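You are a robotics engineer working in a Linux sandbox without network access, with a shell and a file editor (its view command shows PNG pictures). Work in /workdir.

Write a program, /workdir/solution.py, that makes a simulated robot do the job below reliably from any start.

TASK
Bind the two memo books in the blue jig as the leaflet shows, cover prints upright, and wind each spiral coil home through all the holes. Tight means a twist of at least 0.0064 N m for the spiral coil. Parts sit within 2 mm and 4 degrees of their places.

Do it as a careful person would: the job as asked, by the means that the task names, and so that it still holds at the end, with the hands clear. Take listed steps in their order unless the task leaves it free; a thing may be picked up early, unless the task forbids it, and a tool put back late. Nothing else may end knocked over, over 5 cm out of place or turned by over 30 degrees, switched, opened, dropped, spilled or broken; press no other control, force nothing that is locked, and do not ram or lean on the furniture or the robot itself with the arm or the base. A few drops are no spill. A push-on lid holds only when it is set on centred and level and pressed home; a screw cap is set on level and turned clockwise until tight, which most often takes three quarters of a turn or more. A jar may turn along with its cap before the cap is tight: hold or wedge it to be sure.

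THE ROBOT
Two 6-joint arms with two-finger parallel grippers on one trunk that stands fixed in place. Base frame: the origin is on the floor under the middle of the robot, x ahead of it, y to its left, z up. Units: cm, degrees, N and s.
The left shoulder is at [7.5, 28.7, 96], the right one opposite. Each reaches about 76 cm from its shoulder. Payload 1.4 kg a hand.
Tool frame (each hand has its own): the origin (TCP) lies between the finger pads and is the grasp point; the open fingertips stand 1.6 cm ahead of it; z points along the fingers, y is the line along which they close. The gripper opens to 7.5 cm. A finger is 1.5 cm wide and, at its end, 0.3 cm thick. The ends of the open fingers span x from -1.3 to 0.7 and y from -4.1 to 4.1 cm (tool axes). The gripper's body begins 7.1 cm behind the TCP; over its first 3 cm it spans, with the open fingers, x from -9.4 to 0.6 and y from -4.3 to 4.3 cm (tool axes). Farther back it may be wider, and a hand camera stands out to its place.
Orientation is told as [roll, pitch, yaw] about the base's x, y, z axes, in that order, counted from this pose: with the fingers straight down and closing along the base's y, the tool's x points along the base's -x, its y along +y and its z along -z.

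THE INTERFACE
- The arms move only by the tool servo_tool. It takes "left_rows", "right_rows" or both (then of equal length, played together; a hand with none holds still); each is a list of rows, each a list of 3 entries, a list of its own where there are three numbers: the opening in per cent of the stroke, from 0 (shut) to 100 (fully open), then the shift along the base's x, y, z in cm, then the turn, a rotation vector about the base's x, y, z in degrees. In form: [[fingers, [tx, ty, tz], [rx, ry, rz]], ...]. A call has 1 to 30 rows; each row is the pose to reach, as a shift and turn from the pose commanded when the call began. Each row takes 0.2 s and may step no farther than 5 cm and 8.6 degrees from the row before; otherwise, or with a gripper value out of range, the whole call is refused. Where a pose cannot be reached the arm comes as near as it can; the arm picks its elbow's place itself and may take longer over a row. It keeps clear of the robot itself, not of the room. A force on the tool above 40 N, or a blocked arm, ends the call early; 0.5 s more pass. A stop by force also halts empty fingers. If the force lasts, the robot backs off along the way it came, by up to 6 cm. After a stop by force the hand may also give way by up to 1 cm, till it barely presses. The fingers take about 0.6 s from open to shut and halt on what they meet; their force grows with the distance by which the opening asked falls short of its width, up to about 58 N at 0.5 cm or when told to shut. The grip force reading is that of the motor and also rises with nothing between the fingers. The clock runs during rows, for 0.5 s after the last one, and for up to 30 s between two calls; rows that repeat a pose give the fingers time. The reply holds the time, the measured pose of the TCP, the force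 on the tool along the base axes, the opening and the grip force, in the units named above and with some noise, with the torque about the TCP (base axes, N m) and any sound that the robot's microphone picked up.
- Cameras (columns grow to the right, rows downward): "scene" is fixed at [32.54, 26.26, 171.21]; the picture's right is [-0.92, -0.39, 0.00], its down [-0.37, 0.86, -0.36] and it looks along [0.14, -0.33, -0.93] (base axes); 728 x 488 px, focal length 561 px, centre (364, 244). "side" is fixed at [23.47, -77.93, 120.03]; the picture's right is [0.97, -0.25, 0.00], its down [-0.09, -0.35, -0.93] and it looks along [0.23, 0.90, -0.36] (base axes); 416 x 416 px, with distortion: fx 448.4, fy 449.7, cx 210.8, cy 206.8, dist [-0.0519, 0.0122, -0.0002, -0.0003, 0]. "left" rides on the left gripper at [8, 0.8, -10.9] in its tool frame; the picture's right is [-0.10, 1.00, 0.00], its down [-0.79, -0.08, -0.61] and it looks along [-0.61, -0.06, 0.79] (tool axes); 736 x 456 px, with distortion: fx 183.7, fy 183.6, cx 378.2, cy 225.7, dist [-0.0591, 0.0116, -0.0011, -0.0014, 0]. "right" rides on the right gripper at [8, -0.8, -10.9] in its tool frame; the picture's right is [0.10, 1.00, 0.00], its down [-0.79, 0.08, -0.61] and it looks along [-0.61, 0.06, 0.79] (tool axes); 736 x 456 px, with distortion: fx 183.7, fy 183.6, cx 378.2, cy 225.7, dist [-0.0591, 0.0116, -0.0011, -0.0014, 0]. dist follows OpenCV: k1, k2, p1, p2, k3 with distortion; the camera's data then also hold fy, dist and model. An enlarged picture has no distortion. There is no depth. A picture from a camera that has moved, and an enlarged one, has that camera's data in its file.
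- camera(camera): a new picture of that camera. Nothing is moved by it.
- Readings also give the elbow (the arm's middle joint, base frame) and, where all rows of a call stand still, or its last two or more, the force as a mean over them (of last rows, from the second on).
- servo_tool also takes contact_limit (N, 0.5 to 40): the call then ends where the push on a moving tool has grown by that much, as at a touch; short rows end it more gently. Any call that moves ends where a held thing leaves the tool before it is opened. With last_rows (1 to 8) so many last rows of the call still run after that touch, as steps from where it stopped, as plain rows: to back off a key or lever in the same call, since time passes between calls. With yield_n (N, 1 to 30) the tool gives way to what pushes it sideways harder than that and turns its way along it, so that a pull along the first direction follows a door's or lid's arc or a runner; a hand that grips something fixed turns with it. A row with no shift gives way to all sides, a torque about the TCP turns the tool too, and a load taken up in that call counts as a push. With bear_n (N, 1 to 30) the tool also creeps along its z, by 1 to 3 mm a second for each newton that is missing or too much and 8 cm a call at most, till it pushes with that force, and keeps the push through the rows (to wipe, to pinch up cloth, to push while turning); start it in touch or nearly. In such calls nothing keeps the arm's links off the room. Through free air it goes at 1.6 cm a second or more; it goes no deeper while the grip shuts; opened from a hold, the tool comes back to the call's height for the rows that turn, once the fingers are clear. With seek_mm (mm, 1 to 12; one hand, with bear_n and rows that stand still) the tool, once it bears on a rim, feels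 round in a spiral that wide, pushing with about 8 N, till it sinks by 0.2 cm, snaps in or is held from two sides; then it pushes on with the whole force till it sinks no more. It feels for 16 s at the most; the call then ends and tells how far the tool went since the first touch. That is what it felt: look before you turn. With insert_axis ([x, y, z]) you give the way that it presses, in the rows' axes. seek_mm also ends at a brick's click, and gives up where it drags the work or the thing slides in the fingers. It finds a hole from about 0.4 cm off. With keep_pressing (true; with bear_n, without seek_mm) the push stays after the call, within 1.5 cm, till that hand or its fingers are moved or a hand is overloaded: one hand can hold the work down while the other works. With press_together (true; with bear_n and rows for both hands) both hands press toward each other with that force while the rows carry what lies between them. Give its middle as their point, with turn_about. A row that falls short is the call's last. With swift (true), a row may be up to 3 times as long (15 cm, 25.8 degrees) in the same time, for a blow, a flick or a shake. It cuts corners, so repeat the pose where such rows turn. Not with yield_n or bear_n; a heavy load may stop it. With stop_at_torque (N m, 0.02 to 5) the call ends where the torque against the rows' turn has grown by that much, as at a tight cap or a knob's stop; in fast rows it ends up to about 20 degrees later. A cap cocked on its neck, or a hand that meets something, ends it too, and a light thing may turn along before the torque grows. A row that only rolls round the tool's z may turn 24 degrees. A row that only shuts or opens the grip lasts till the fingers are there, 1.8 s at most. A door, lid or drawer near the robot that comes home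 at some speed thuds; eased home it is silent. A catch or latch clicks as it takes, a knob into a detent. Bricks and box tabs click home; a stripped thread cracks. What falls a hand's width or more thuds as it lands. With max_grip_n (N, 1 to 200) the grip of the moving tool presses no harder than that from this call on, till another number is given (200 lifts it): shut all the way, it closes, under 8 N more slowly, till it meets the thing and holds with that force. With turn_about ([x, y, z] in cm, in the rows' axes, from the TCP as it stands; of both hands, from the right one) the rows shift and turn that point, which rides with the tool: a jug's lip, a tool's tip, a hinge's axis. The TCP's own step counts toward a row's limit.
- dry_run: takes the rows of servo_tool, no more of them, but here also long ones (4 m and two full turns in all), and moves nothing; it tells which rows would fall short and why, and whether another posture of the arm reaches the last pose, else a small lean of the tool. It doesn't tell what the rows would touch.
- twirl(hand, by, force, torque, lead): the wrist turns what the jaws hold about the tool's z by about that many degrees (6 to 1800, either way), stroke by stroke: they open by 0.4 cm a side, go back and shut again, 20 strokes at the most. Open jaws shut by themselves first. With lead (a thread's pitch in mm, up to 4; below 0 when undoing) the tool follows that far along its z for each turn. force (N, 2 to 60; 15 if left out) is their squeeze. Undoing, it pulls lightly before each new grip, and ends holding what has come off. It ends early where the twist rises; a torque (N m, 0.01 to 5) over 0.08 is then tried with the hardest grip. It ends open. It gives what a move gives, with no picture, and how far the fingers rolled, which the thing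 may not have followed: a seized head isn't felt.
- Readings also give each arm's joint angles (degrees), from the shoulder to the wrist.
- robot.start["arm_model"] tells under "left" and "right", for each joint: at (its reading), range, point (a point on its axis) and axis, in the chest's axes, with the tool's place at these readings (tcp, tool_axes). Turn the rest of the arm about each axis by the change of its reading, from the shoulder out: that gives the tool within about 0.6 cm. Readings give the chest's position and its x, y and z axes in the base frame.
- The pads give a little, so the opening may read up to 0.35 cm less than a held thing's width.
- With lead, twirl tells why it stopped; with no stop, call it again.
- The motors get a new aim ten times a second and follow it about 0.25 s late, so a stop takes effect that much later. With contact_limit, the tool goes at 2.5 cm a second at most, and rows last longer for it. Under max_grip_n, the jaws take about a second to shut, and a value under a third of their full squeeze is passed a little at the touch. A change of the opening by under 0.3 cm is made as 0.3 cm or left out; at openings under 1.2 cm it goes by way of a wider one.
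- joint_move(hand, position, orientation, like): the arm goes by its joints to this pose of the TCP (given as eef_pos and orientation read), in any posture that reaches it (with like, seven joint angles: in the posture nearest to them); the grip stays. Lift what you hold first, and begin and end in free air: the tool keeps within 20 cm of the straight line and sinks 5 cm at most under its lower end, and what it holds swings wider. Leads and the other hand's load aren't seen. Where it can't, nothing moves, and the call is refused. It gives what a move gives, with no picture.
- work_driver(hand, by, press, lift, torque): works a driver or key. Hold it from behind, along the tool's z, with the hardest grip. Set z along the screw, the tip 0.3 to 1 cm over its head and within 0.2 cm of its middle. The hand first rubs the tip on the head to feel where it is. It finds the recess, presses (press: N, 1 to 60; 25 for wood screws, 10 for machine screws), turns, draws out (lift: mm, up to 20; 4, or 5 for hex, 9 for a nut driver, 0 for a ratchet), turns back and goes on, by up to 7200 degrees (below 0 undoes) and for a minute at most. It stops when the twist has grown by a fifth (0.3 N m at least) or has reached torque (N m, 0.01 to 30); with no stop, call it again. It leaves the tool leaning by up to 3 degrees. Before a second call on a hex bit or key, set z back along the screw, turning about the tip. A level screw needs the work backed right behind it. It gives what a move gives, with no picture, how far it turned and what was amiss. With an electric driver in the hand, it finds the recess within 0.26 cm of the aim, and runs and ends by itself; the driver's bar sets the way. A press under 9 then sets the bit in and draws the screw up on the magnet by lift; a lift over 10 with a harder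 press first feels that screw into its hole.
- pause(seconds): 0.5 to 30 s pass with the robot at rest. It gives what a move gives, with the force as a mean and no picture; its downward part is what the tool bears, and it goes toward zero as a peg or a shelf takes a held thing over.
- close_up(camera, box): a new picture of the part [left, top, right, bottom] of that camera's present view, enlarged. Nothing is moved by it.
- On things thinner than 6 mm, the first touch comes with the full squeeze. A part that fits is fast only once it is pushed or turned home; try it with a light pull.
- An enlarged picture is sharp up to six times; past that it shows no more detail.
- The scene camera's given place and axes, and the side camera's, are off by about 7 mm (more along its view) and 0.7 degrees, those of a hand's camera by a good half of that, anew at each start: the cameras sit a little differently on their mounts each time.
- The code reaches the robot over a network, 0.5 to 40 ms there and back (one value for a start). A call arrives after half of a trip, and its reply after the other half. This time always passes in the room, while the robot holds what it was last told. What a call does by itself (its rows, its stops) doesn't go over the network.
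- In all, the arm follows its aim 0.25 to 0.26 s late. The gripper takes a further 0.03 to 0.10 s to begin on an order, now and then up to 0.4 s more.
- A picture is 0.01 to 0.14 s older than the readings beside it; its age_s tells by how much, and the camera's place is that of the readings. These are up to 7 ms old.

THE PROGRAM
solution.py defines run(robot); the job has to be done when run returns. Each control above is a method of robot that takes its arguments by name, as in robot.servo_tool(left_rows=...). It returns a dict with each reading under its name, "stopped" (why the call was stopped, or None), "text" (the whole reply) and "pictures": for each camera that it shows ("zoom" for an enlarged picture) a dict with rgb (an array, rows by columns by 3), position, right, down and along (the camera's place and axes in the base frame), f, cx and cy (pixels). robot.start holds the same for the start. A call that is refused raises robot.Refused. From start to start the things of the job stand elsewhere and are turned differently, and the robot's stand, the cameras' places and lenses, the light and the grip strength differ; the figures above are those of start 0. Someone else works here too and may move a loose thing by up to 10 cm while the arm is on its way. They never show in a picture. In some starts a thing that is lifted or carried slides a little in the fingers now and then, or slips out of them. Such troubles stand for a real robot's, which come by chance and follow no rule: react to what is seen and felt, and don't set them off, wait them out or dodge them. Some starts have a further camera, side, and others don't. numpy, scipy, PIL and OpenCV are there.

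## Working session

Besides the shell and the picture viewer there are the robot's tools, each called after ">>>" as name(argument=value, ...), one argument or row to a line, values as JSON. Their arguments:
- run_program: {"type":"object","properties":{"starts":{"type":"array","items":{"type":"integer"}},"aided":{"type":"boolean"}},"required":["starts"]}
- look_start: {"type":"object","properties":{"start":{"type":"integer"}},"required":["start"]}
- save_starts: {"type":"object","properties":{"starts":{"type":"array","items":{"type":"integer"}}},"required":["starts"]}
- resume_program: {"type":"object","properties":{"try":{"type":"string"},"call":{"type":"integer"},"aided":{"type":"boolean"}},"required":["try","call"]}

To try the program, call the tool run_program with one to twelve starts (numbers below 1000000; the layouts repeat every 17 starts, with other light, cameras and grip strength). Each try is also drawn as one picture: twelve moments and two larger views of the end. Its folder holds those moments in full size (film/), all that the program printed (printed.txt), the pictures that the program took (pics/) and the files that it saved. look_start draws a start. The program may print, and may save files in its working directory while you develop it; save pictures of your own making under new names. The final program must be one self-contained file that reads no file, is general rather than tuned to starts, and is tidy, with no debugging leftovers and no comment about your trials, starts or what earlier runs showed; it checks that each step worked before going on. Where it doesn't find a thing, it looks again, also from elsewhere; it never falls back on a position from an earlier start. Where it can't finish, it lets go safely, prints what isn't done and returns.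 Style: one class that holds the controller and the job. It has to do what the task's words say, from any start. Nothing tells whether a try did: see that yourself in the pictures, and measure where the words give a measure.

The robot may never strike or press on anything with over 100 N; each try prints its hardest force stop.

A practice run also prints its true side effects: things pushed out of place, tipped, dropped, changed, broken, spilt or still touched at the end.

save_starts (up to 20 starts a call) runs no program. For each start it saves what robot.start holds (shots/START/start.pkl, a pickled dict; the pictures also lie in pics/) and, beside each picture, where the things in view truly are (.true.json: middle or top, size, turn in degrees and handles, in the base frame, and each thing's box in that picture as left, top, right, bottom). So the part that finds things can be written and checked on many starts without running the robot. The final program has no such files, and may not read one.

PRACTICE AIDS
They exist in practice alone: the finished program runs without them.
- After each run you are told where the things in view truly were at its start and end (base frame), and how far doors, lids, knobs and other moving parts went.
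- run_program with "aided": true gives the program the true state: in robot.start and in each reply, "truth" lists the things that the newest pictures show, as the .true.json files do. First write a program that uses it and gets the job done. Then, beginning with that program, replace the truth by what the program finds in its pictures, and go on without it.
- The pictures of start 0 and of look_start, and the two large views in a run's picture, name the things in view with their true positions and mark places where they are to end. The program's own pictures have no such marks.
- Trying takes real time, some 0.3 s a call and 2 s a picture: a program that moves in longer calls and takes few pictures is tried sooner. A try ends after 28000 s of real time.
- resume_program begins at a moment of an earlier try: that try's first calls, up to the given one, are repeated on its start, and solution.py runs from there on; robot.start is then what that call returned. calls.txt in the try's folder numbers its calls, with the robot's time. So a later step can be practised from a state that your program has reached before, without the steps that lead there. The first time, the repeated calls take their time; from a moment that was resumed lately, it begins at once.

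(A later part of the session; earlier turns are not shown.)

View /workdir/v/a.png

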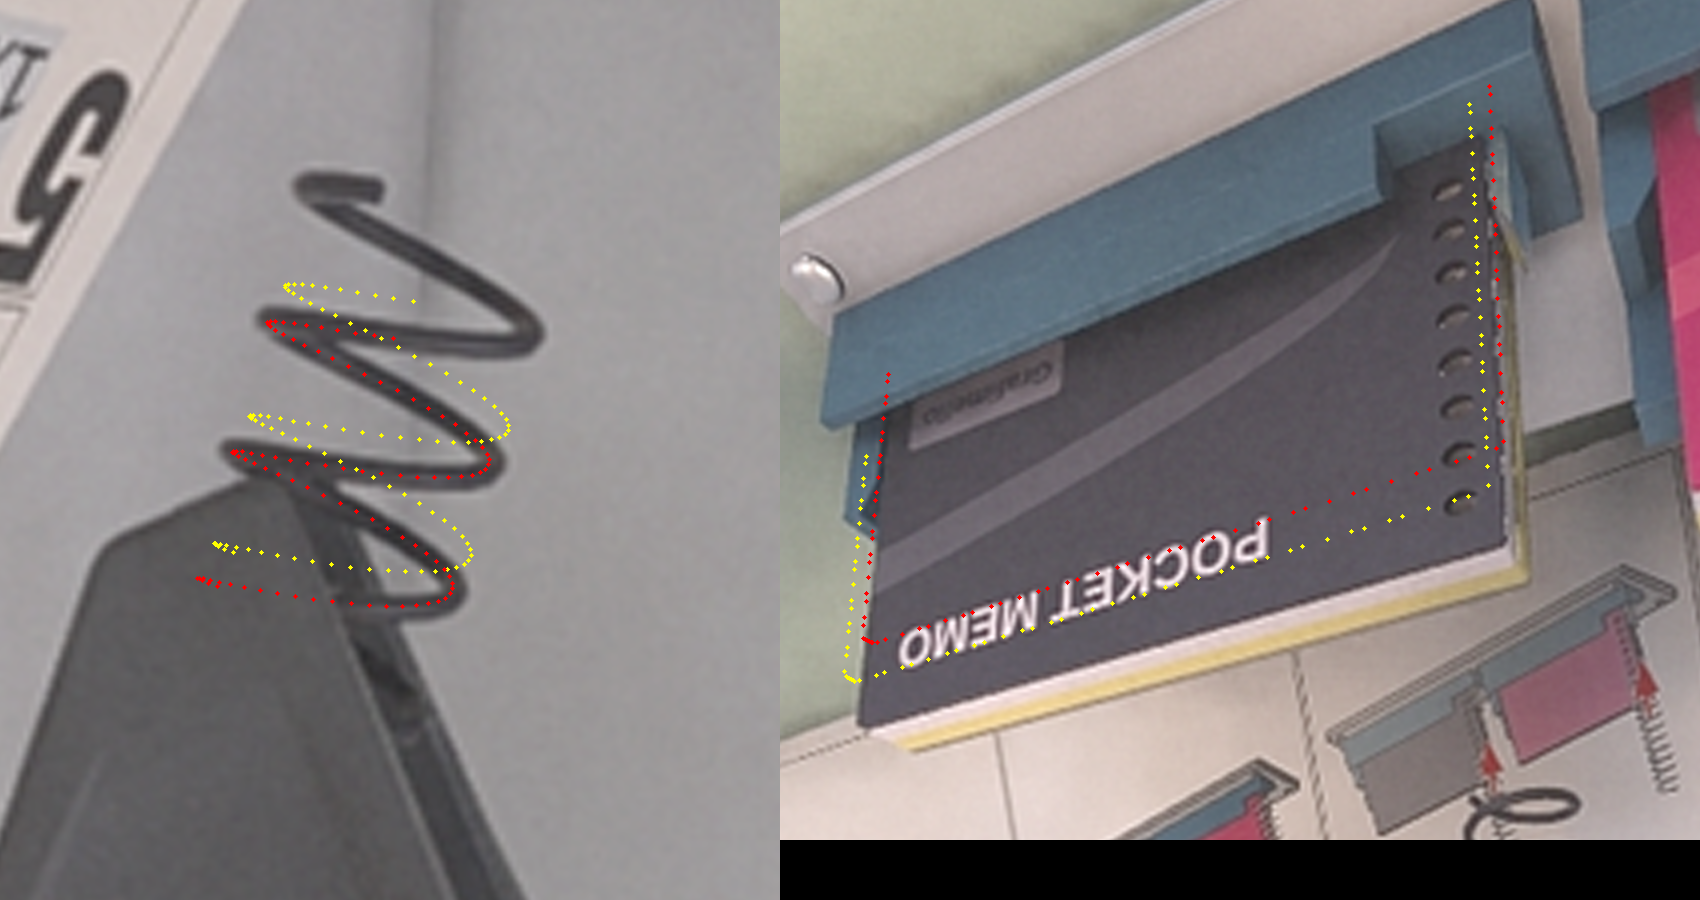

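```bash
cd /workdir; ls -la . tools | head -100; wc -l tools/base.py tools/bind.py; cat solution.py
```

```text
.:
total 36
drwxr-xr-x   8 agent agent 4096 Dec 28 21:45 .
drwxr-xr-x  22 root  root  4096 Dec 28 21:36 ..
drwxr-xr-x   2 agent agent 4096 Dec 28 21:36 pics
drwxr-xr-x 159 agent agent 4096 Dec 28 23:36 runs
drwxr-xr-x  19 agent agent 4096 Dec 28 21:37 shots
-rw-r--r--   1 agent agent  122 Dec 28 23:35 solution.py
drwxr-xr-x   3 agent agent 4096 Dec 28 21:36 start0
drwxr-xr-x   3 agent agent 4096 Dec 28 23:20 tools
drwxr-xr-x   2 agent agent 4096 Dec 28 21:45 v

tools:
total 852
drwxr-xr-x 3 agent agent  4096 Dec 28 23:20 .
drwxr-xr-x 8 agent agent  4096 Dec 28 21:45 ..
-rw-r--r-- 1 agent agent   904 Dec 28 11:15 Js.pkl
drwxr-xr-x 2 agent agent  4096 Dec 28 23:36 __pycache__
-rw-r--r-- 1 agent agent  1679 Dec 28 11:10 arm.py
-rw-r--r-- 1 agent agent 22323 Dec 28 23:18 base.py
-rw-r--r-- 1 agent agent 20230 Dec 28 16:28 base_v1.py
-rw-r--r-- 1 agent agent 22058 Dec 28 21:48 base_v4.py
-rw-r--r-- 1 agent agent 22148 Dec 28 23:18 base_v5.py
-rw-r--r-- 1 agent agent 55622 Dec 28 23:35 bind.py
-rw-r--r-- 1 agent agent 24578 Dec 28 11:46 bind_v1.py
-rw-r--r-- 1 agent agent 56413 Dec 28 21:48 bind_v10.py
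-rw-r--r-- 1 agent agent 56544 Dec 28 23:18 bind_v11.py
-rw-r--r-- 1 agent agent 25089 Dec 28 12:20 bind_v2.py
-rw-r--r-- 1 agent agent 37822 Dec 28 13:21 bind_v3.py
-rw-r--r-- 1 agent agent 44363 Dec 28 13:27 bind_v4.py
-rw-r--r-- 1 agent agent 47935 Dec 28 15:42 bind_v5.py
-rw-r--r-- 1 agent agent 49360 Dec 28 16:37 bind_v6.py
-rw-r--r-- 1 agent agent 53999 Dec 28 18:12 bind_v7.py
-rw-r--r-- 1 agent agent  1260 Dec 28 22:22 build.py
-rw-r--r-- 1 agent agent  1873 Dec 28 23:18 cases.py
-rw-r--r-- 1 agent agent 15625 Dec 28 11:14 core.py
-rw-r--r-- 1 agent agent  4039 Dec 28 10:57 dev.py
-rw-r--r-- 1 agent agent   122 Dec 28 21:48 dev_solution.py
-rw-r--r-- 1 agent agent   319 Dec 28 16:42 ed.py
-rw-r--r-- 1 agent agent  5742 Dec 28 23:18 fake.py
-rw-r--r-- 1 agent agent   782 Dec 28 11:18 fm.py
-rw-r--r-- 1 agent agent  2531 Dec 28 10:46 jigfit0.py
-rw-r--r-- 1 agent agent  5588 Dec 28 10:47 jigfit1.py
-rw-r--r-- 1 agent agent  2424 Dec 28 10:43 kin.py
-rwxr-xr-x 1 agent agent   136 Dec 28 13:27 lg.sh
-rw-r--r-- 1 agent agent   528 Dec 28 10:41 mont.py
-rw-r--r-- 1 agent agent  1070 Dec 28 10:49 reach.py
-rw-r--r-- 1 agent agent 76771 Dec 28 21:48 solution_076.py
-rw-r--r-- 1 agent agent  1656 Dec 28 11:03 t_cal.py
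-rw-r--r-- 1 agent agent  1249 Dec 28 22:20 t_cmp.py
-rw-r--r-- 1 agent agent  1553 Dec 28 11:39 t_coil.py
-rw-r--r-- 1 agent agent  3216 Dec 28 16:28 t_edge.py
-rw-r--r-- 1 agent agent  1189 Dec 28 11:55 t_end.py
-rw-r--r-- 1 agent agent  2422 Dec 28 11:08 t_fing.py
-rw-r--r-- 1 agent agent  2291 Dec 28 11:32 t_geo.py
-rw-r--r-- 1 agent agent   916 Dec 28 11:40 t_hole.py
-rw-r--r-- 1 agent agent  2528 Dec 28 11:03 t_jig.py
-rw-r--r-- 1 agent agent  1176 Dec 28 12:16 t_lag.py
-rw-r--r-- 1 agent agent  1506 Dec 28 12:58 t_lag2.py
-rw-r--r-- 1 agent agent   808 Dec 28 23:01 t_load.py
-rw-r--r-- 1 agent agent  1047 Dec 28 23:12 t_own.py
-rw-r--r-- 1 agent agent  1784 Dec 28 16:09 t_peck.py
-rw-r--r-- 1 agent agent  1589 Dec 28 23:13 t_play.py
-rw-r--r-- 1 agent agent  1053 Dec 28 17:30 t_r2.py
-rw-r--r-- 1 agent agent   798 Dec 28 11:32 t_reach.py
-rw-r--r-- 1 agent agent   831 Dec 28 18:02 t_res.py
-rw-r--r-- 1 agent agent   662 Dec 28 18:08 t_res2.py
-rw-r--r-- 1 agent agent  1885 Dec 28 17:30 t_seat.py
-rw-r--r-- 1 agent agent  1591 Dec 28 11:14 t_seek.py
-rw-r--r-- 1 agent agent  1173 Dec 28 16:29 t_space.py
-rw-r--r-- 1 agent agent  1143 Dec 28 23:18 t_two.py
-rw-r--r-- 1 agent agent   948 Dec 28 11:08 t_up.py
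-rw-r--r-- 1 agent agent  1307 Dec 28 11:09 t_up2.py
-rw-r--r-- 1 agent agent  4502 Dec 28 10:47 vis.py
-rw-r--r-- 1 agent agent  8131 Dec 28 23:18 wrap.py
-rw-r--r-- 1 agent agent  1700 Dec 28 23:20 x_push.py
-rw-r--r-- 1 agent agent  1849 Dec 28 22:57 x_wipe.py
  464 tools/base.py
 1058 tools/bind.py
 1522 total
import sys; sys.path.insert(0,'/workdir/tools')
from wrap import *
def run(robot):
    d=Dbg(robot);d.cases=True;d.work()
```

```bash
cd /workdir; cat tools/base.py
```

```text
from types import SimpleNamespace as Record

import cv2
import numpy as np
from scipy.spatial import ConvexHull
from scipy.spatial.transform import Rotation

X, Y, Z = np.eye(3)


# ---------------------------------------------------------------- poses

def turn(vector):
    """Rotation matrix of a rotation vector in degrees."""
    return cv2.Rodrigues(np.radians(np.asarray(vector, float)))[0]


def turn_vector(matrix):
    return Rotation.from_matrix(matrix[:3, :3]).as_rotvec(degrees=True)


def pose(point=(0, 0, 0), axes=np.eye(3)):
    T = np.eye(4)
    T[:3, :3], T[:3, 3] = axes, point
    return T


def nudge(x):
    """Pose of a shift x[:3] and a turn x[3:6]."""
    return pose(x[:3], turn(x[3:6]))


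def gap(A, B):
    """The nudge that takes pose A to pose B, in A's axes."""
    D = inverse(A) @ B
    return np.r_[D[:3, 3], turn_vector(D)]


def inverse(T):
    return pose(-T[:3, 3] @ T[:3, :3], T[:3, :3].T)


def carry(T, points):
    return np.asarray(points, float) @ T[:3, :3].T + T[:3, 3]


def unit(v):
    return v / np.maximum(np.linalg.norm(v, axis=-1, keepdims=True), 1e-9)


def cheapest(options, penalty):
    """Of options (cost, *details), the one whose cost and penalty add up to the least."""
    best = (np.inf,)
    for cost, *details in sorted(options, key=lambda option: option[0]):
        if cost < best[0]:
            best = min(best, (cost + penalty(*details), *details), key=lambda option: option[0])
    return best


def slopes(function, x, step=0.01):
    """Value and Jacobian of a function."""
    value = function(x)
    return value, np.stack([(function(x + step * e) - value) / step for e in np.eye(len(x))], -1)


# ---------------------------------------------------------------- solids

def box(xs, ys, zs):
    return np.array([(x, y, z) for x in xs for y in ys for z in zs], float)


def within(planes, points, margin=0.0):
    return np.any([(points @ p[:, :3].T + p[:, 3] < margin).all(1) for p in planes], 0)


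def solid(parts, spacing=0.13, plain=False):
    """A union of convex parts [(corners, tint)], with points along its sharp edges, sparser along the long ones.

    Of a plain one, only the outline is looked for."""
    planes, rows = [], []
    for corners, tint in parts:
        corners = np.asarray(corners, float)
        faces = np.unique(ConvexHull(corners).equations.round(6), axis=0)
        planes.append(faces)
        on = np.abs(corners @ faces[:, :3].T + faces[:, 3]) < 1e-3
        for i, j in zip(*np.triu_indices(len(corners), 1)):
            both = faces[on[i] & on[j], :3]
            if len(both) == 2:
                run = corners[j] - corners[i]
                count = max(1, round(np.linalg.norm(run) ** 0.5 / spacing))
                rows += [(corners[i] + run * (k + 0.5) / count, unit(run), both[0], both[1], tint)
                         for k in range(count)]
    point, along, one, other, tint = map(np.array, zip(*rows))
    keep = np.ones(len(point), bool)
    for a, b in ((one, other), (other, one)):
        beyond = point + 0.03 * unit(b - a * (a * b).sum(1, keepdims=True))
        keep &= ~within(planes, beyond - 0.005 * a) | within(planes, beyond + 0.01 * a)
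    return Record(planes=planes, tints=[t for _, t in parts], corners=np.vstack([c for c, _ in parts]), wire=0,
                  plain=plain, point=point[keep], along=along[keep], one=one[keep], other=other[keep], tint=tint[keep])


def thinned(body, keep):
    """A body with only some of its edge points."""
    return Record(**{**vars(body), **{name: getattr(body, name)[keep] for name in ("point", "along", "one", "other", "tint")}})


def first_hit(body, eye, points, margin=0.0):
    """For rays from eye through points: how far (1 is at the point) the body is met, and in which tint."""
    rays = points - eye
    best, tint = np.full(len(points), np.inf), np.full(len(points), -1)
    for faces, own in zip(body.planes, body.tints):
        rate = rays @ faces[:, :3].T
        at = (margin - faces[:, :3] @ eye - faces[:, 3]) / np.where(rate == 0, 1e-9, rate)
        enter = np.where(rate < 0, at, 0).max(1).clip(0)
        hit = (enter < np.where(rate >= 0, at, np.inf).min(1)) & (enter < best)
        best[hit], tint[hit] = enter[hit], own
    return best, tint


# ---------------------------------------------------------------- pictures

ANY, TABLE, BLUE, WOOD, YELLOW, RED, NEUTRAL, DARK, PALE = range(-1, 8)


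def view_of(picture):
    u, _, v = np.linalg.svd(np.array([picture["right"], picture["down"], picture["along"]]).T)
    soft = cv2.GaussianBlur(picture["rgb"].astype(np.float32) + 6, (0, 0), 0.8)
    return Record(rgb=picture["rgb"], place=pose(picture["position"], u @ v), dist=picture.get("dist"),
                  f=np.array([picture["f"], picture.get("fy", picture["f"])]),
                  centre=np.array([picture["cx"], picture["cy"]]) - 0.5,
                  size=np.array(picture["rgb"].shape[1::-1]), soft=soft, log=np.log(soft), level=np.median(soft[::4, ::4]),
                  grain=np.median(np.linalg.norm(soft[::4, 2:] - soft[::4, :-2], axis=2)))


def project(view, points):
    """Pixels of points given in the camera's axes."""
    x = points[..., :2] / np.maximum(points[..., 2:], 0.3)
    if view.dist is not None:
        k1, k2, p1, p2, _ = view.dist
        a, b = x[..., 0], x[..., 1]
        r = a * a + b * b
        g = 1 + k1 * r + k2 * r * r
        x = np.stack([a * g + 2 * p1 * a * b + p2 * (r + 2 * a * a),
                      b * g + p1 * (r + 2 * b * b) + 2 * p2 * a * b], -1)
    return x * view.f + view.centre


def read(image, pixels):
    pixels = pixels.astype(np.float32)
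    return cv2.remap(image, pixels[..., 0], pixels[..., 1], cv2.INTER_LINEAR, borderMode=cv2.BORDER_REPLICATE)


def chroma(log):
    return log[..., [0, 2]] - log[..., [1]]


def table_chroma(view, points):
    """The table's colour in a picture, from points (in the camera's axes) that mostly lie on it."""
    pixel = project(view, points)
    pixel = pixel[(points[:, 2] > 2) & (pixel > 0).all(1) & (pixel < view.size).all(1)]
    c = chroma(read(view.log, pixel[None])[0])
    c = c[c.sum(1) < np.median(c.sum(1))]
    return np.median(c, 0)


def likeness(c, tint):
    """How well colours c (red and blue against the table's) suit a tint, 0 to 1."""
    a, b = c[..., 0], c[..., 1]
    x = {TABLE: 0.17 - np.hypot(a, b), BLUE: np.minimum(b - a - 0.33, -a - 0.08),
         WOOD: np.minimum(np.minimum(a - 0.15, a - b - 0.22), 0.1 - b), YELLOW: np.minimum(-0.2 - b, 0.34 - a),
         RED: np.minimum(a - 0.5, b - 0.1), NEUTRAL: np.minimum(0.3 - np.abs(a - b), a + b - 0.12)}[min(tint, NEUTRAL)]
    return 1 / (1 + np.exp(np.clip(-x / 0.04, -30, 30)))


def edge_points(view, body, place, others, limit):
    """The edge points of a body (place: its pose in the camera) that show, with the tints beside them."""
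    eye = inverse(place)[:3, 3]
    ray = eye - body.point
    faces = 1 if body.wire else sum((normal * ray).sum(1) > 0 for normal in (body.one, body.other))
    facing = faces == 1 if body.plain else faces > 0
    seen = carry(place, body.point)
    pixel = project(view, seen)
    pick = np.flatnonzero(facing & (seen[:, 2] > 2) & (pixel > 3).all(1) & (pixel < view.size - 4).all(1))
    pick = pick[first_hit(body, eye, body.point[pick], -0.01)[0] > 1]
    for other, at, margin in others:
        pick = pick[first_hit(other, inverse(at)[:3, 3], carry(inverse(at), seen[pick]), margin)[0] > 1]
    if len(pick) > limit:
        pick = pick[np.linspace(0, len(pick) - 1, limit).astype(int)]
    point = body.point[pick]
    out = unit(np.cross(body.along[pick], ray[pick]))
    run = unit(project(view, carry(place, point + 0.01 * body.along[pick])) - pixel[pick])
    normal = run[:, ::-1] * [-1, 1]
    out *= np.sign(((project(view, carry(place, point + 0.01 * out)) - pixel[pick]) * normal).sum(1))[:, None]
    if body.wire:
        flank = np.arange(len(pick)) % 2 * 2 - 1
        point = point + body.wire * out * flank[:, None]
        return point, project(view, carry(place, point)), normal * flank[:, None], [0 * flank + DARK, 0 * flank + ANY]
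    sides = []
    for sign in (-1, 1):
        beside = point + sign * out * 3 * seen[pick, 2:] / view.f[0]
        depth, tint = first_hit(body, eye, beside)
        for other, at, _ in others:
            d, t = first_hit(other, inverse(at)[:3, 3], carry(inverse(at) @ place, beside))
            depth, tint = np.minimum(d, depth), np.where(d < depth, t, tint)
        sides.append(tint)
    return point, pixel[pick], normal, sides


def edge_peaks(view, pixel, normal, sides, reach, count=6):
    """The likeliest edges across each point: their offsets in pixels and their weights."""
    steps = np.arange(-reach - 4, reach + 5.0)
    line = pixel[:, None] + steps[:, None] * normal[:, None]
    run = (normal[:, ::-1] * [-1, 1])[:, None]
    shade = sum(read(view.soft, line + k * run) for k in (-3, -1.5, 0, 1.5, 3)) / 5
    filled = np.minimum(cv2.morphologyEx(shade, cv2.MORPH_CLOSE, np.ones((1, 7), np.uint8)), 1.25 * shade)
    rows = (np.maximum(*sides) == PALE) & (np.minimum(*sides) == ANY)
    shade[rows] = filled[rows]                                                       # printed lines are no edges
    change, hue, colour = shade[:, 2:] - shade[:, :-2], unit(shade[:, 1:-1]), np.log(shade)
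    rise = np.linalg.norm(2 * change - hue * (change * hue).sum(2, keepdims=True), axis=2)      # hue counts twice
    before, here, after = rise[:, 2:-4], rise[:, 3:-3], rise[:, 4:-2]
    strength = (here - 2 * view.grain) / (here + 0.08 * shade[:, 4:-4].mean(2))
    weight = ((here >= after) & (here > before)) * strength.clip(0)
    c, brighter = chroma(colour) - view.table, (colour[:, 7:-1] - colour[:, 1:-7]).mean(2)
    shadow = 0.7 * np.clip((0.5 - shade.mean(2) / view.level) / 0.12, 0, 1)         # too dark to show a colour
    for side, sign, near, far in ((sides[0], 1, np.s_[1:-7], np.s_[7:-1]), (sides[1], -1, np.s_[7:-1], np.s_[1:-7])):
        weight[side == DARK] *= sign * brighter[side == DARK] > 0
        rows = (side == PALE) & (np.minimum(*sides) == BLUE)
        weight[rows] *= sign * brighter[rows] < 0.3
        for tint in set(side) - {ANY, DARK}:
            rows = side == tint
            behind = (tint == BLUE) | (tint == YELLOW) & (np.maximum(*sides)[rows, None] == PALE)
            weight[rows] *= 0.1 + 0.9 * np.maximum(likeness(c[rows, near], tint), shadow[rows, near] * behind)
            rows &= sides[0] != sides[1]
            if tint < NEUTRAL:
                weight[rows] *= 1 - 0.8 * likeness(c[rows, far], tint)
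    offset = steps[4:-4] + np.clip(0.5 * (before - after) / np.minimum(before - 2 * here + after, -1e-6), -0.5, 0.5)
    best = np.argsort(-weight, 1)[:, :count]
    return np.take_along_axis(offset, best, 1), np.take_along_axis(weight, best, 1)


def reach_of_colour(view, place, starts, way):
    """How far the colour of a flat face goes on from these points of it."""
    steps = np.arange(0, 3, 0.02)
    colour = read(view.log, project(view, carry(place, starts[:, None] + steps[:, None] * way)))
    change = np.median(np.linalg.norm(colour - np.median(colour[:, :10], (0, 1)), axis=2), 0)
    return steps[np.argmax(change > 0.45 * change.max())]


def settle(sights, x0, cov, tries=60, limit=450):
    """Find the unknowns x (prior x0, cov) with which the bodies' edges lie on those in the pictures.

    A sight is (view, body, function from x to the body's pose in the camera, other bodies that may hide it).
    Gives x, the information gained on it, and the share of the edges that were found."""
    random = np.random.default_rng(0)
    prior, x, spread = np.linalg.inv(cov), np.array(x0, float), cov
    gained, share = 0 * prior, 0.0
    for stage in range(4):
        found = []
        for view, body, place, others in sights:
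            point, pixel, normal, sides = edge_points(view, body, place(x), others(x), limit)
            if len(point) >= 5:
                J = slopes(lambda v: (project(view, carry(place(v), point)) * normal).sum(1), x)[1]
                reach = int(np.clip(2.5 * np.percentile(np.sqrt(((J @ spread) * J).sum(1)), 80), 5, 110))
                found.append((J, *edge_peaks(view, pixel, normal, sides, reach), np.full(len(J), reach)))
        if not found:
            return np.array(x0, float), 0 * prior, 0.0
        J, offset, weight, reach = (np.concatenate(part).astype(np.float32) for part in zip(*found))
        step = random.multivariate_normal(0 * x, spread, tries if reach.max() > 6 else 1)
        step[0] = 0
        for width in np.geomspace(max(reach.mean() / 4, 1.5), 0.9, 12):
            miss = offset - (step @ J.T).astype(np.float32)[..., None]
            pull = weight * np.exp(-0.5 * (miss / width) ** 2)
            total = pull.sum(2)
            trust = 0.3 / width ** 2 / (total + 0.15)
            gained = np.einsum("kn,ni,nj->kij", total * trust, J, J, optimize=True)
            away = x + step - x0
            score = 0.3 * np.log(total + 0.15).sum(1) - 0.5 * ((away @ prior) * away).sum(1)
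            step += np.linalg.solve(gained + prior, (((pull * miss).sum(2) * trust) @ J - away @ prior)[..., None])[..., 0]
            best = np.argsort(-score)[:max(1, int(len(step) * 0.8))]
            step, gained, total = step[best], gained[best], total[best]
        x, gained, share = x + step[0], gained[0], float((total[0] > 0.15).mean())
        spread = np.linalg.inv(prior + gained / (300, 30, 3, 1)[stage])
    return x, gained, share


# ---------------------------------------------------------------- the things of the job

LEAN = 15.0
SHEET = (12.7, 7.6)


def station(k):
    """A trough of the jig: x into its back wall, y from its end stop to the holes, z up the wall."""
    return pose((-0.43, -14.35 + 15.5 * k, 1.55), turn(Y * LEAN))


def jig():
    """The jig, with few points on the edges of its plate, which are bevelled."""
    parts = [(box((-3.95, 3.95), (-15.85, 15.85), (0.02, 0.75)), NEUTRAL)]
    for k in (0, 1):
        low = lambda x: (x * np.sin(np.radians(LEAN)) - 0.8) / np.cos(np.radians(LEAN))
        local = [box((0, 0.82), (-0.82, 11.24), (0, 4.97)),
                 [(x, y, z) for x in (-1.87, 0.82) for y in (-0.82, 13.97) for z in (0, low(x))],
                 [(x, y, z) for y in (-0.82, 11.24)
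                  for x, z in ((-1.24, 0), (-1.87, 0), (-1.87, 1.28), (-1.64, 1.28), (-1.24, 0.64))],
                 [(x, y, z) for x in (0, -1.24)
                  for y, z in ((-0.82, 0), (0, 0), (0, 2.27), (-0.41, 2.97), (-0.82, 2.97))],
                 [(x, y, z) for y in (1.77, 8.8) for x, z in ((0.82, low(0.82)), (0.82, 4.12), (3.14, low(3.14)))]]
        parts += [(carry(station(k), corners), BLUE) for corners in local]
    body = solid(parts)
    return thinned(body, (body.tint == BLUE) | (np.arange(len(body.tint)) % 3 == 0))


THICK = (0.2, 0.4, 0.4, 0.2)          # back board, squared block, ruled block, cover


def sheet_tint(side, layer):
    return (PALE, YELLOW, PALE, RED if side == "left" else DARK)[layer]


def sheet_parts(side, layer, T=np.eye(4)):
    """A sheet: x toward its back, y toward its holes, z up from the middle of its lower edge. A cover's back is pale."""
    t, tint = THICK[layer] / 2, sheet_tint(side, layer)
    plies = [((-t, t - 0.035), tint), ((t - 0.035, t), PALE)] if layer == 3 else [((-t, t), tint)]
    return [(carry(T, box(xs, (-6.35, 6.35), (0, 7.6))), tint) for xs, tint in plies]


def slot(layer):
    return pose((5.4 - 3.6 * layer, 0, 0.6))


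def rack(side, taken):
    """A rack with the sheets that are still in it."""
    sheets = [part for k in range(taken, 4) for part in sheet_parts(side, k, slot(k))]
    return solid([(box((-6.9, 6.9), (-5, 5), (0.02, 2.6)), WOOD)] + sheets, plain=not sheets)


def post(radius, low, high):
    angles = np.arange(8) * np.pi / 4
    return np.array([(radius * np.cos(a), radius * np.sin(a), z) for a in angles for z in (low, high)])


def peg_board():
    return solid([(box((-2.5, 2.5), (-7, 7), (0.02, 1.2)), WOOD)], plain=True)


PITCH, COIL_RADIUS, WIRE_LENGTH = 0.847, 0.8, 9.64
MOUTH = (0.44, 6.36, 7.6)             # where a coil's axis meets the top of a book, in the cover's axes


def helix(heights):
    angle = 2 * np.pi * np.asarray(heights) / PITCH
    return np.stack([COIL_RADIUS * np.cos(angle), COIL_RADIUS * np.sin(angle), heights], -1)


def coil(foot=0.0):
    """A spiral coil that begins at some height of a fixed screw line."""
    heights = foot + np.arange(0.4, WIRE_LENGTH - 0.4, PITCH / 40)
    return Record(planes=[], tints=[], corners=post(0.9, foot, foot + 9.8), wire=0.08, plain=True, foot=foot, point=helix(heights),
                  along=unit(helix(heights + 0.001) - helix(heights)))


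def wire_evidence(view, place, heights, others):
    """For heights along a coil's screw line: 1 where the picture shows wire, -1 where it shows none."""
    core = carry(place, helix(heights))
    pixel = project(view, core)
    across = unit(project(view, carry(place, helix(heights + 0.001))) - pixel)[:, ::-1] * [-1, 1]
    light = view.log.mean(2)
    shade = [read(light, (pixel + k * across * view.f[0] / core[:, 2:])[None])[0] for k in (-0.17, -0.04, 0, 0.04, 0.17)]
    middle = np.min(shade[1:4], 0)
    ridge = np.minimum(shade[0], shade[4]) - middle
    shown = (core[:, 2] > 2) & (pixel > 3).all(1) & (pixel < view.size - 4).all(1)
    for other, at, margin in others:
        shown &= first_hit(other, inverse(at)[:3, 3], carry(inverse(at), core), margin)[0] > 1
    wire = shown & (ridge > 0.25)
    if wire.sum() < 20:
        return 0 * heights
    bright = np.clip((middle - np.percentile(middle[wire], 80) - 0.3) / 0.25, 0, 1)
    return shown * (np.clip((ridge - 0.1) / 0.2, 0, 1) * (1 - bright) - bright * (ridge < 0.25))


def finger_parts(opening, rows=3):
    cuts = [(1.6, (-0.78, 0.49), 0.3), (-1.42, (-2.83, 0.73), 0.63), (-3.5, (-4.24, 0.86), 1.42), (-7.1, (-6.7, 1), 3.0)]
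    return [([(x, s * (opening / 2 + y), z) for z, xs, w in cuts[k:k + 2] for x in xs for y in (0, w)], NEUTRAL)
            for s in (-1, 1) for k in range(rows)]


def hand_parts(opening):
    return finger_parts(opening) + [(box((-9.4, 0.8), (-4.5, 4.5), (-10, -6.9)), NEUTRAL),
                                    (box((-8.5, -0.5), (-4, 4), (-26, -10)), NEUTRAL)]


def seek(view, camera, body, level, xs, ys, yaws, covers=(), count=3):
    """The places on the table (x, y, yaw) where a picture's colours suit a body best, with their scores."""
    colour = chroma(cv2.GaussianBlur(view.log, (0, 0), 1)) - view.table
    tints = sorted({TABLE, *body.tints})
    maps = np.dstack([likeness(colour, tint) for tint in tints]).astype(np.float32)
    hidden = np.zeros(maps.shape[:2], np.uint8)
    for corners in covers:
        cv2.fillConvexPoly(hidden, cv2.convexHull(project(view, corners).clip(-3000, 3000).astype(np.int32)), 1)
    maps[hidden > 0] = 0.3
    random = np.random.default_rng(0)
    low, high = body.corners.min(0), body.corners.max(0)
    probes = random.uniform(low - [1.5, 1.5, 0], high + [1.5, 1.5, 0], (260, 3))
    grid = np.stack(np.meshgrid(np.arange(*xs, 0.8), np.arange(*ys, 0.8), level), -1).reshape(-1, 3)
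    cells = np.unique(grid // 12, axis=0, return_inverse=True)[1].ravel()
    C, found = inverse(camera), []
    for yaw in yaws:
        R = turn(Z * yaw)
        for cell in range(cells.max() + 1):
            spots = grid[cells == cell]
            tint = first_hit(body, (camera[:3, 3] - spots.mean(0)) @ R, probes)[1].clip(TABLE)
            weight = np.array([0.3 if t >= NEUTRAL else 1 for t in tint]) / np.sqrt(np.bincount(tint)[tint] + 10)
            pixels = project(view, carry(C, spots)[:, None] + probes @ R.T @ C[:3, :3].T).astype(np.float32)
            seen = cv2.remap(maps, pixels[..., 0], pixels[..., 1], cv2.INTER_NEAREST, borderValue=[0.25] * 4)
            score = seen[:, np.arange(len(tint)), np.searchsorted(tints, tint)] @ weight / weight.sum()
            found.append((score.max(), *spots[score.argmax(), :2], yaw))
    best = []
    for row in sorted(found, reverse=True):
        if len(best) < count and all(np.hypot(row[1] - b[1], row[2] - b[2]) > 2.5 or abs(row[3] - b[3]) > 15 for b in best):
            best.append(row)
    return best


# ---------------------------------------------------------------- arms

STRETCH = np.array([1, 1, 9, 1, 1, 1])          # the elbow keeps well clear of its stretched pose


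def chain_of(start, side):
    model, used = start["arm_model"][side], [0, 1, 3, 4, 5, 6]
    chest = pose(start["chest position"], np.array(start["chest axes"]).T)
    u, _, v = np.linalg.svd(chest[:3, :3] @ np.array(model["tool_axes"]).T)
    return Record(used=used, at=np.array(model["at"])[used], limits=np.array(model["range"])[used].T,
                  points=carry(chest, model["point"])[used], tool=pose(carry(chest, model["tcp"]), u @ v),
                  axes=unit(np.array(model["axis"])[used] @ chest[:3, :3].T))


def forward(chain, q):
    """The tool's pose, and each joint's point and axis."""
    T, points, axes = np.eye(4), [], []
    for point, axis, angle in zip(chain.points, chain.axes, q - chain.at):
        points.append(T[:3, :3] @ point + T[:3, 3])
        axes.append(T[:3, :3] @ axis)
        R = turn(axis * angle)
        T = T @ pose(point - R @ point, R)
    return T @ chain.tool, np.array(points), np.array(axes)


def solve(chain, goal, q, margin=0.0, rounds=40):
    """The joint angles near q that bring the tool to a pose, and by how much they miss it."""
    low, high = chain.limits[0] + margin * STRETCH, chain.limits[1] - margin
    for _ in range(rounds):
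        T, points, axes = forward(chain, q)
        miss = np.r_[goal[:3, 3] - T[:3, 3], 7 * np.radians(turn_vector(goal[:3, :3] @ T[:3, :3].T))]
        J = np.c_[np.cross(axes, T[:3, 3] - points), 7 * axes].T
        damping = (0.2 + 4 * min(np.linalg.norm(miss), 3)) * np.eye(6)
        step = np.linalg.solve(J.T @ J + damping, J.T @ miss)
        J[:, (q <= low) & (step < 0) | (q >= high) & (step > 0)] = 0
        step = np.degrees(np.linalg.solve(J.T @ J + damping, J.T @ miss))
        q, before = np.clip(q + step * 17 / max(17, np.abs(step).max()), low, high), q
        if np.abs(q - before).max() < 0.02:
            break
    return q, np.linalg.norm(miss * (1, 1, 1, 2, 2, 2))
```

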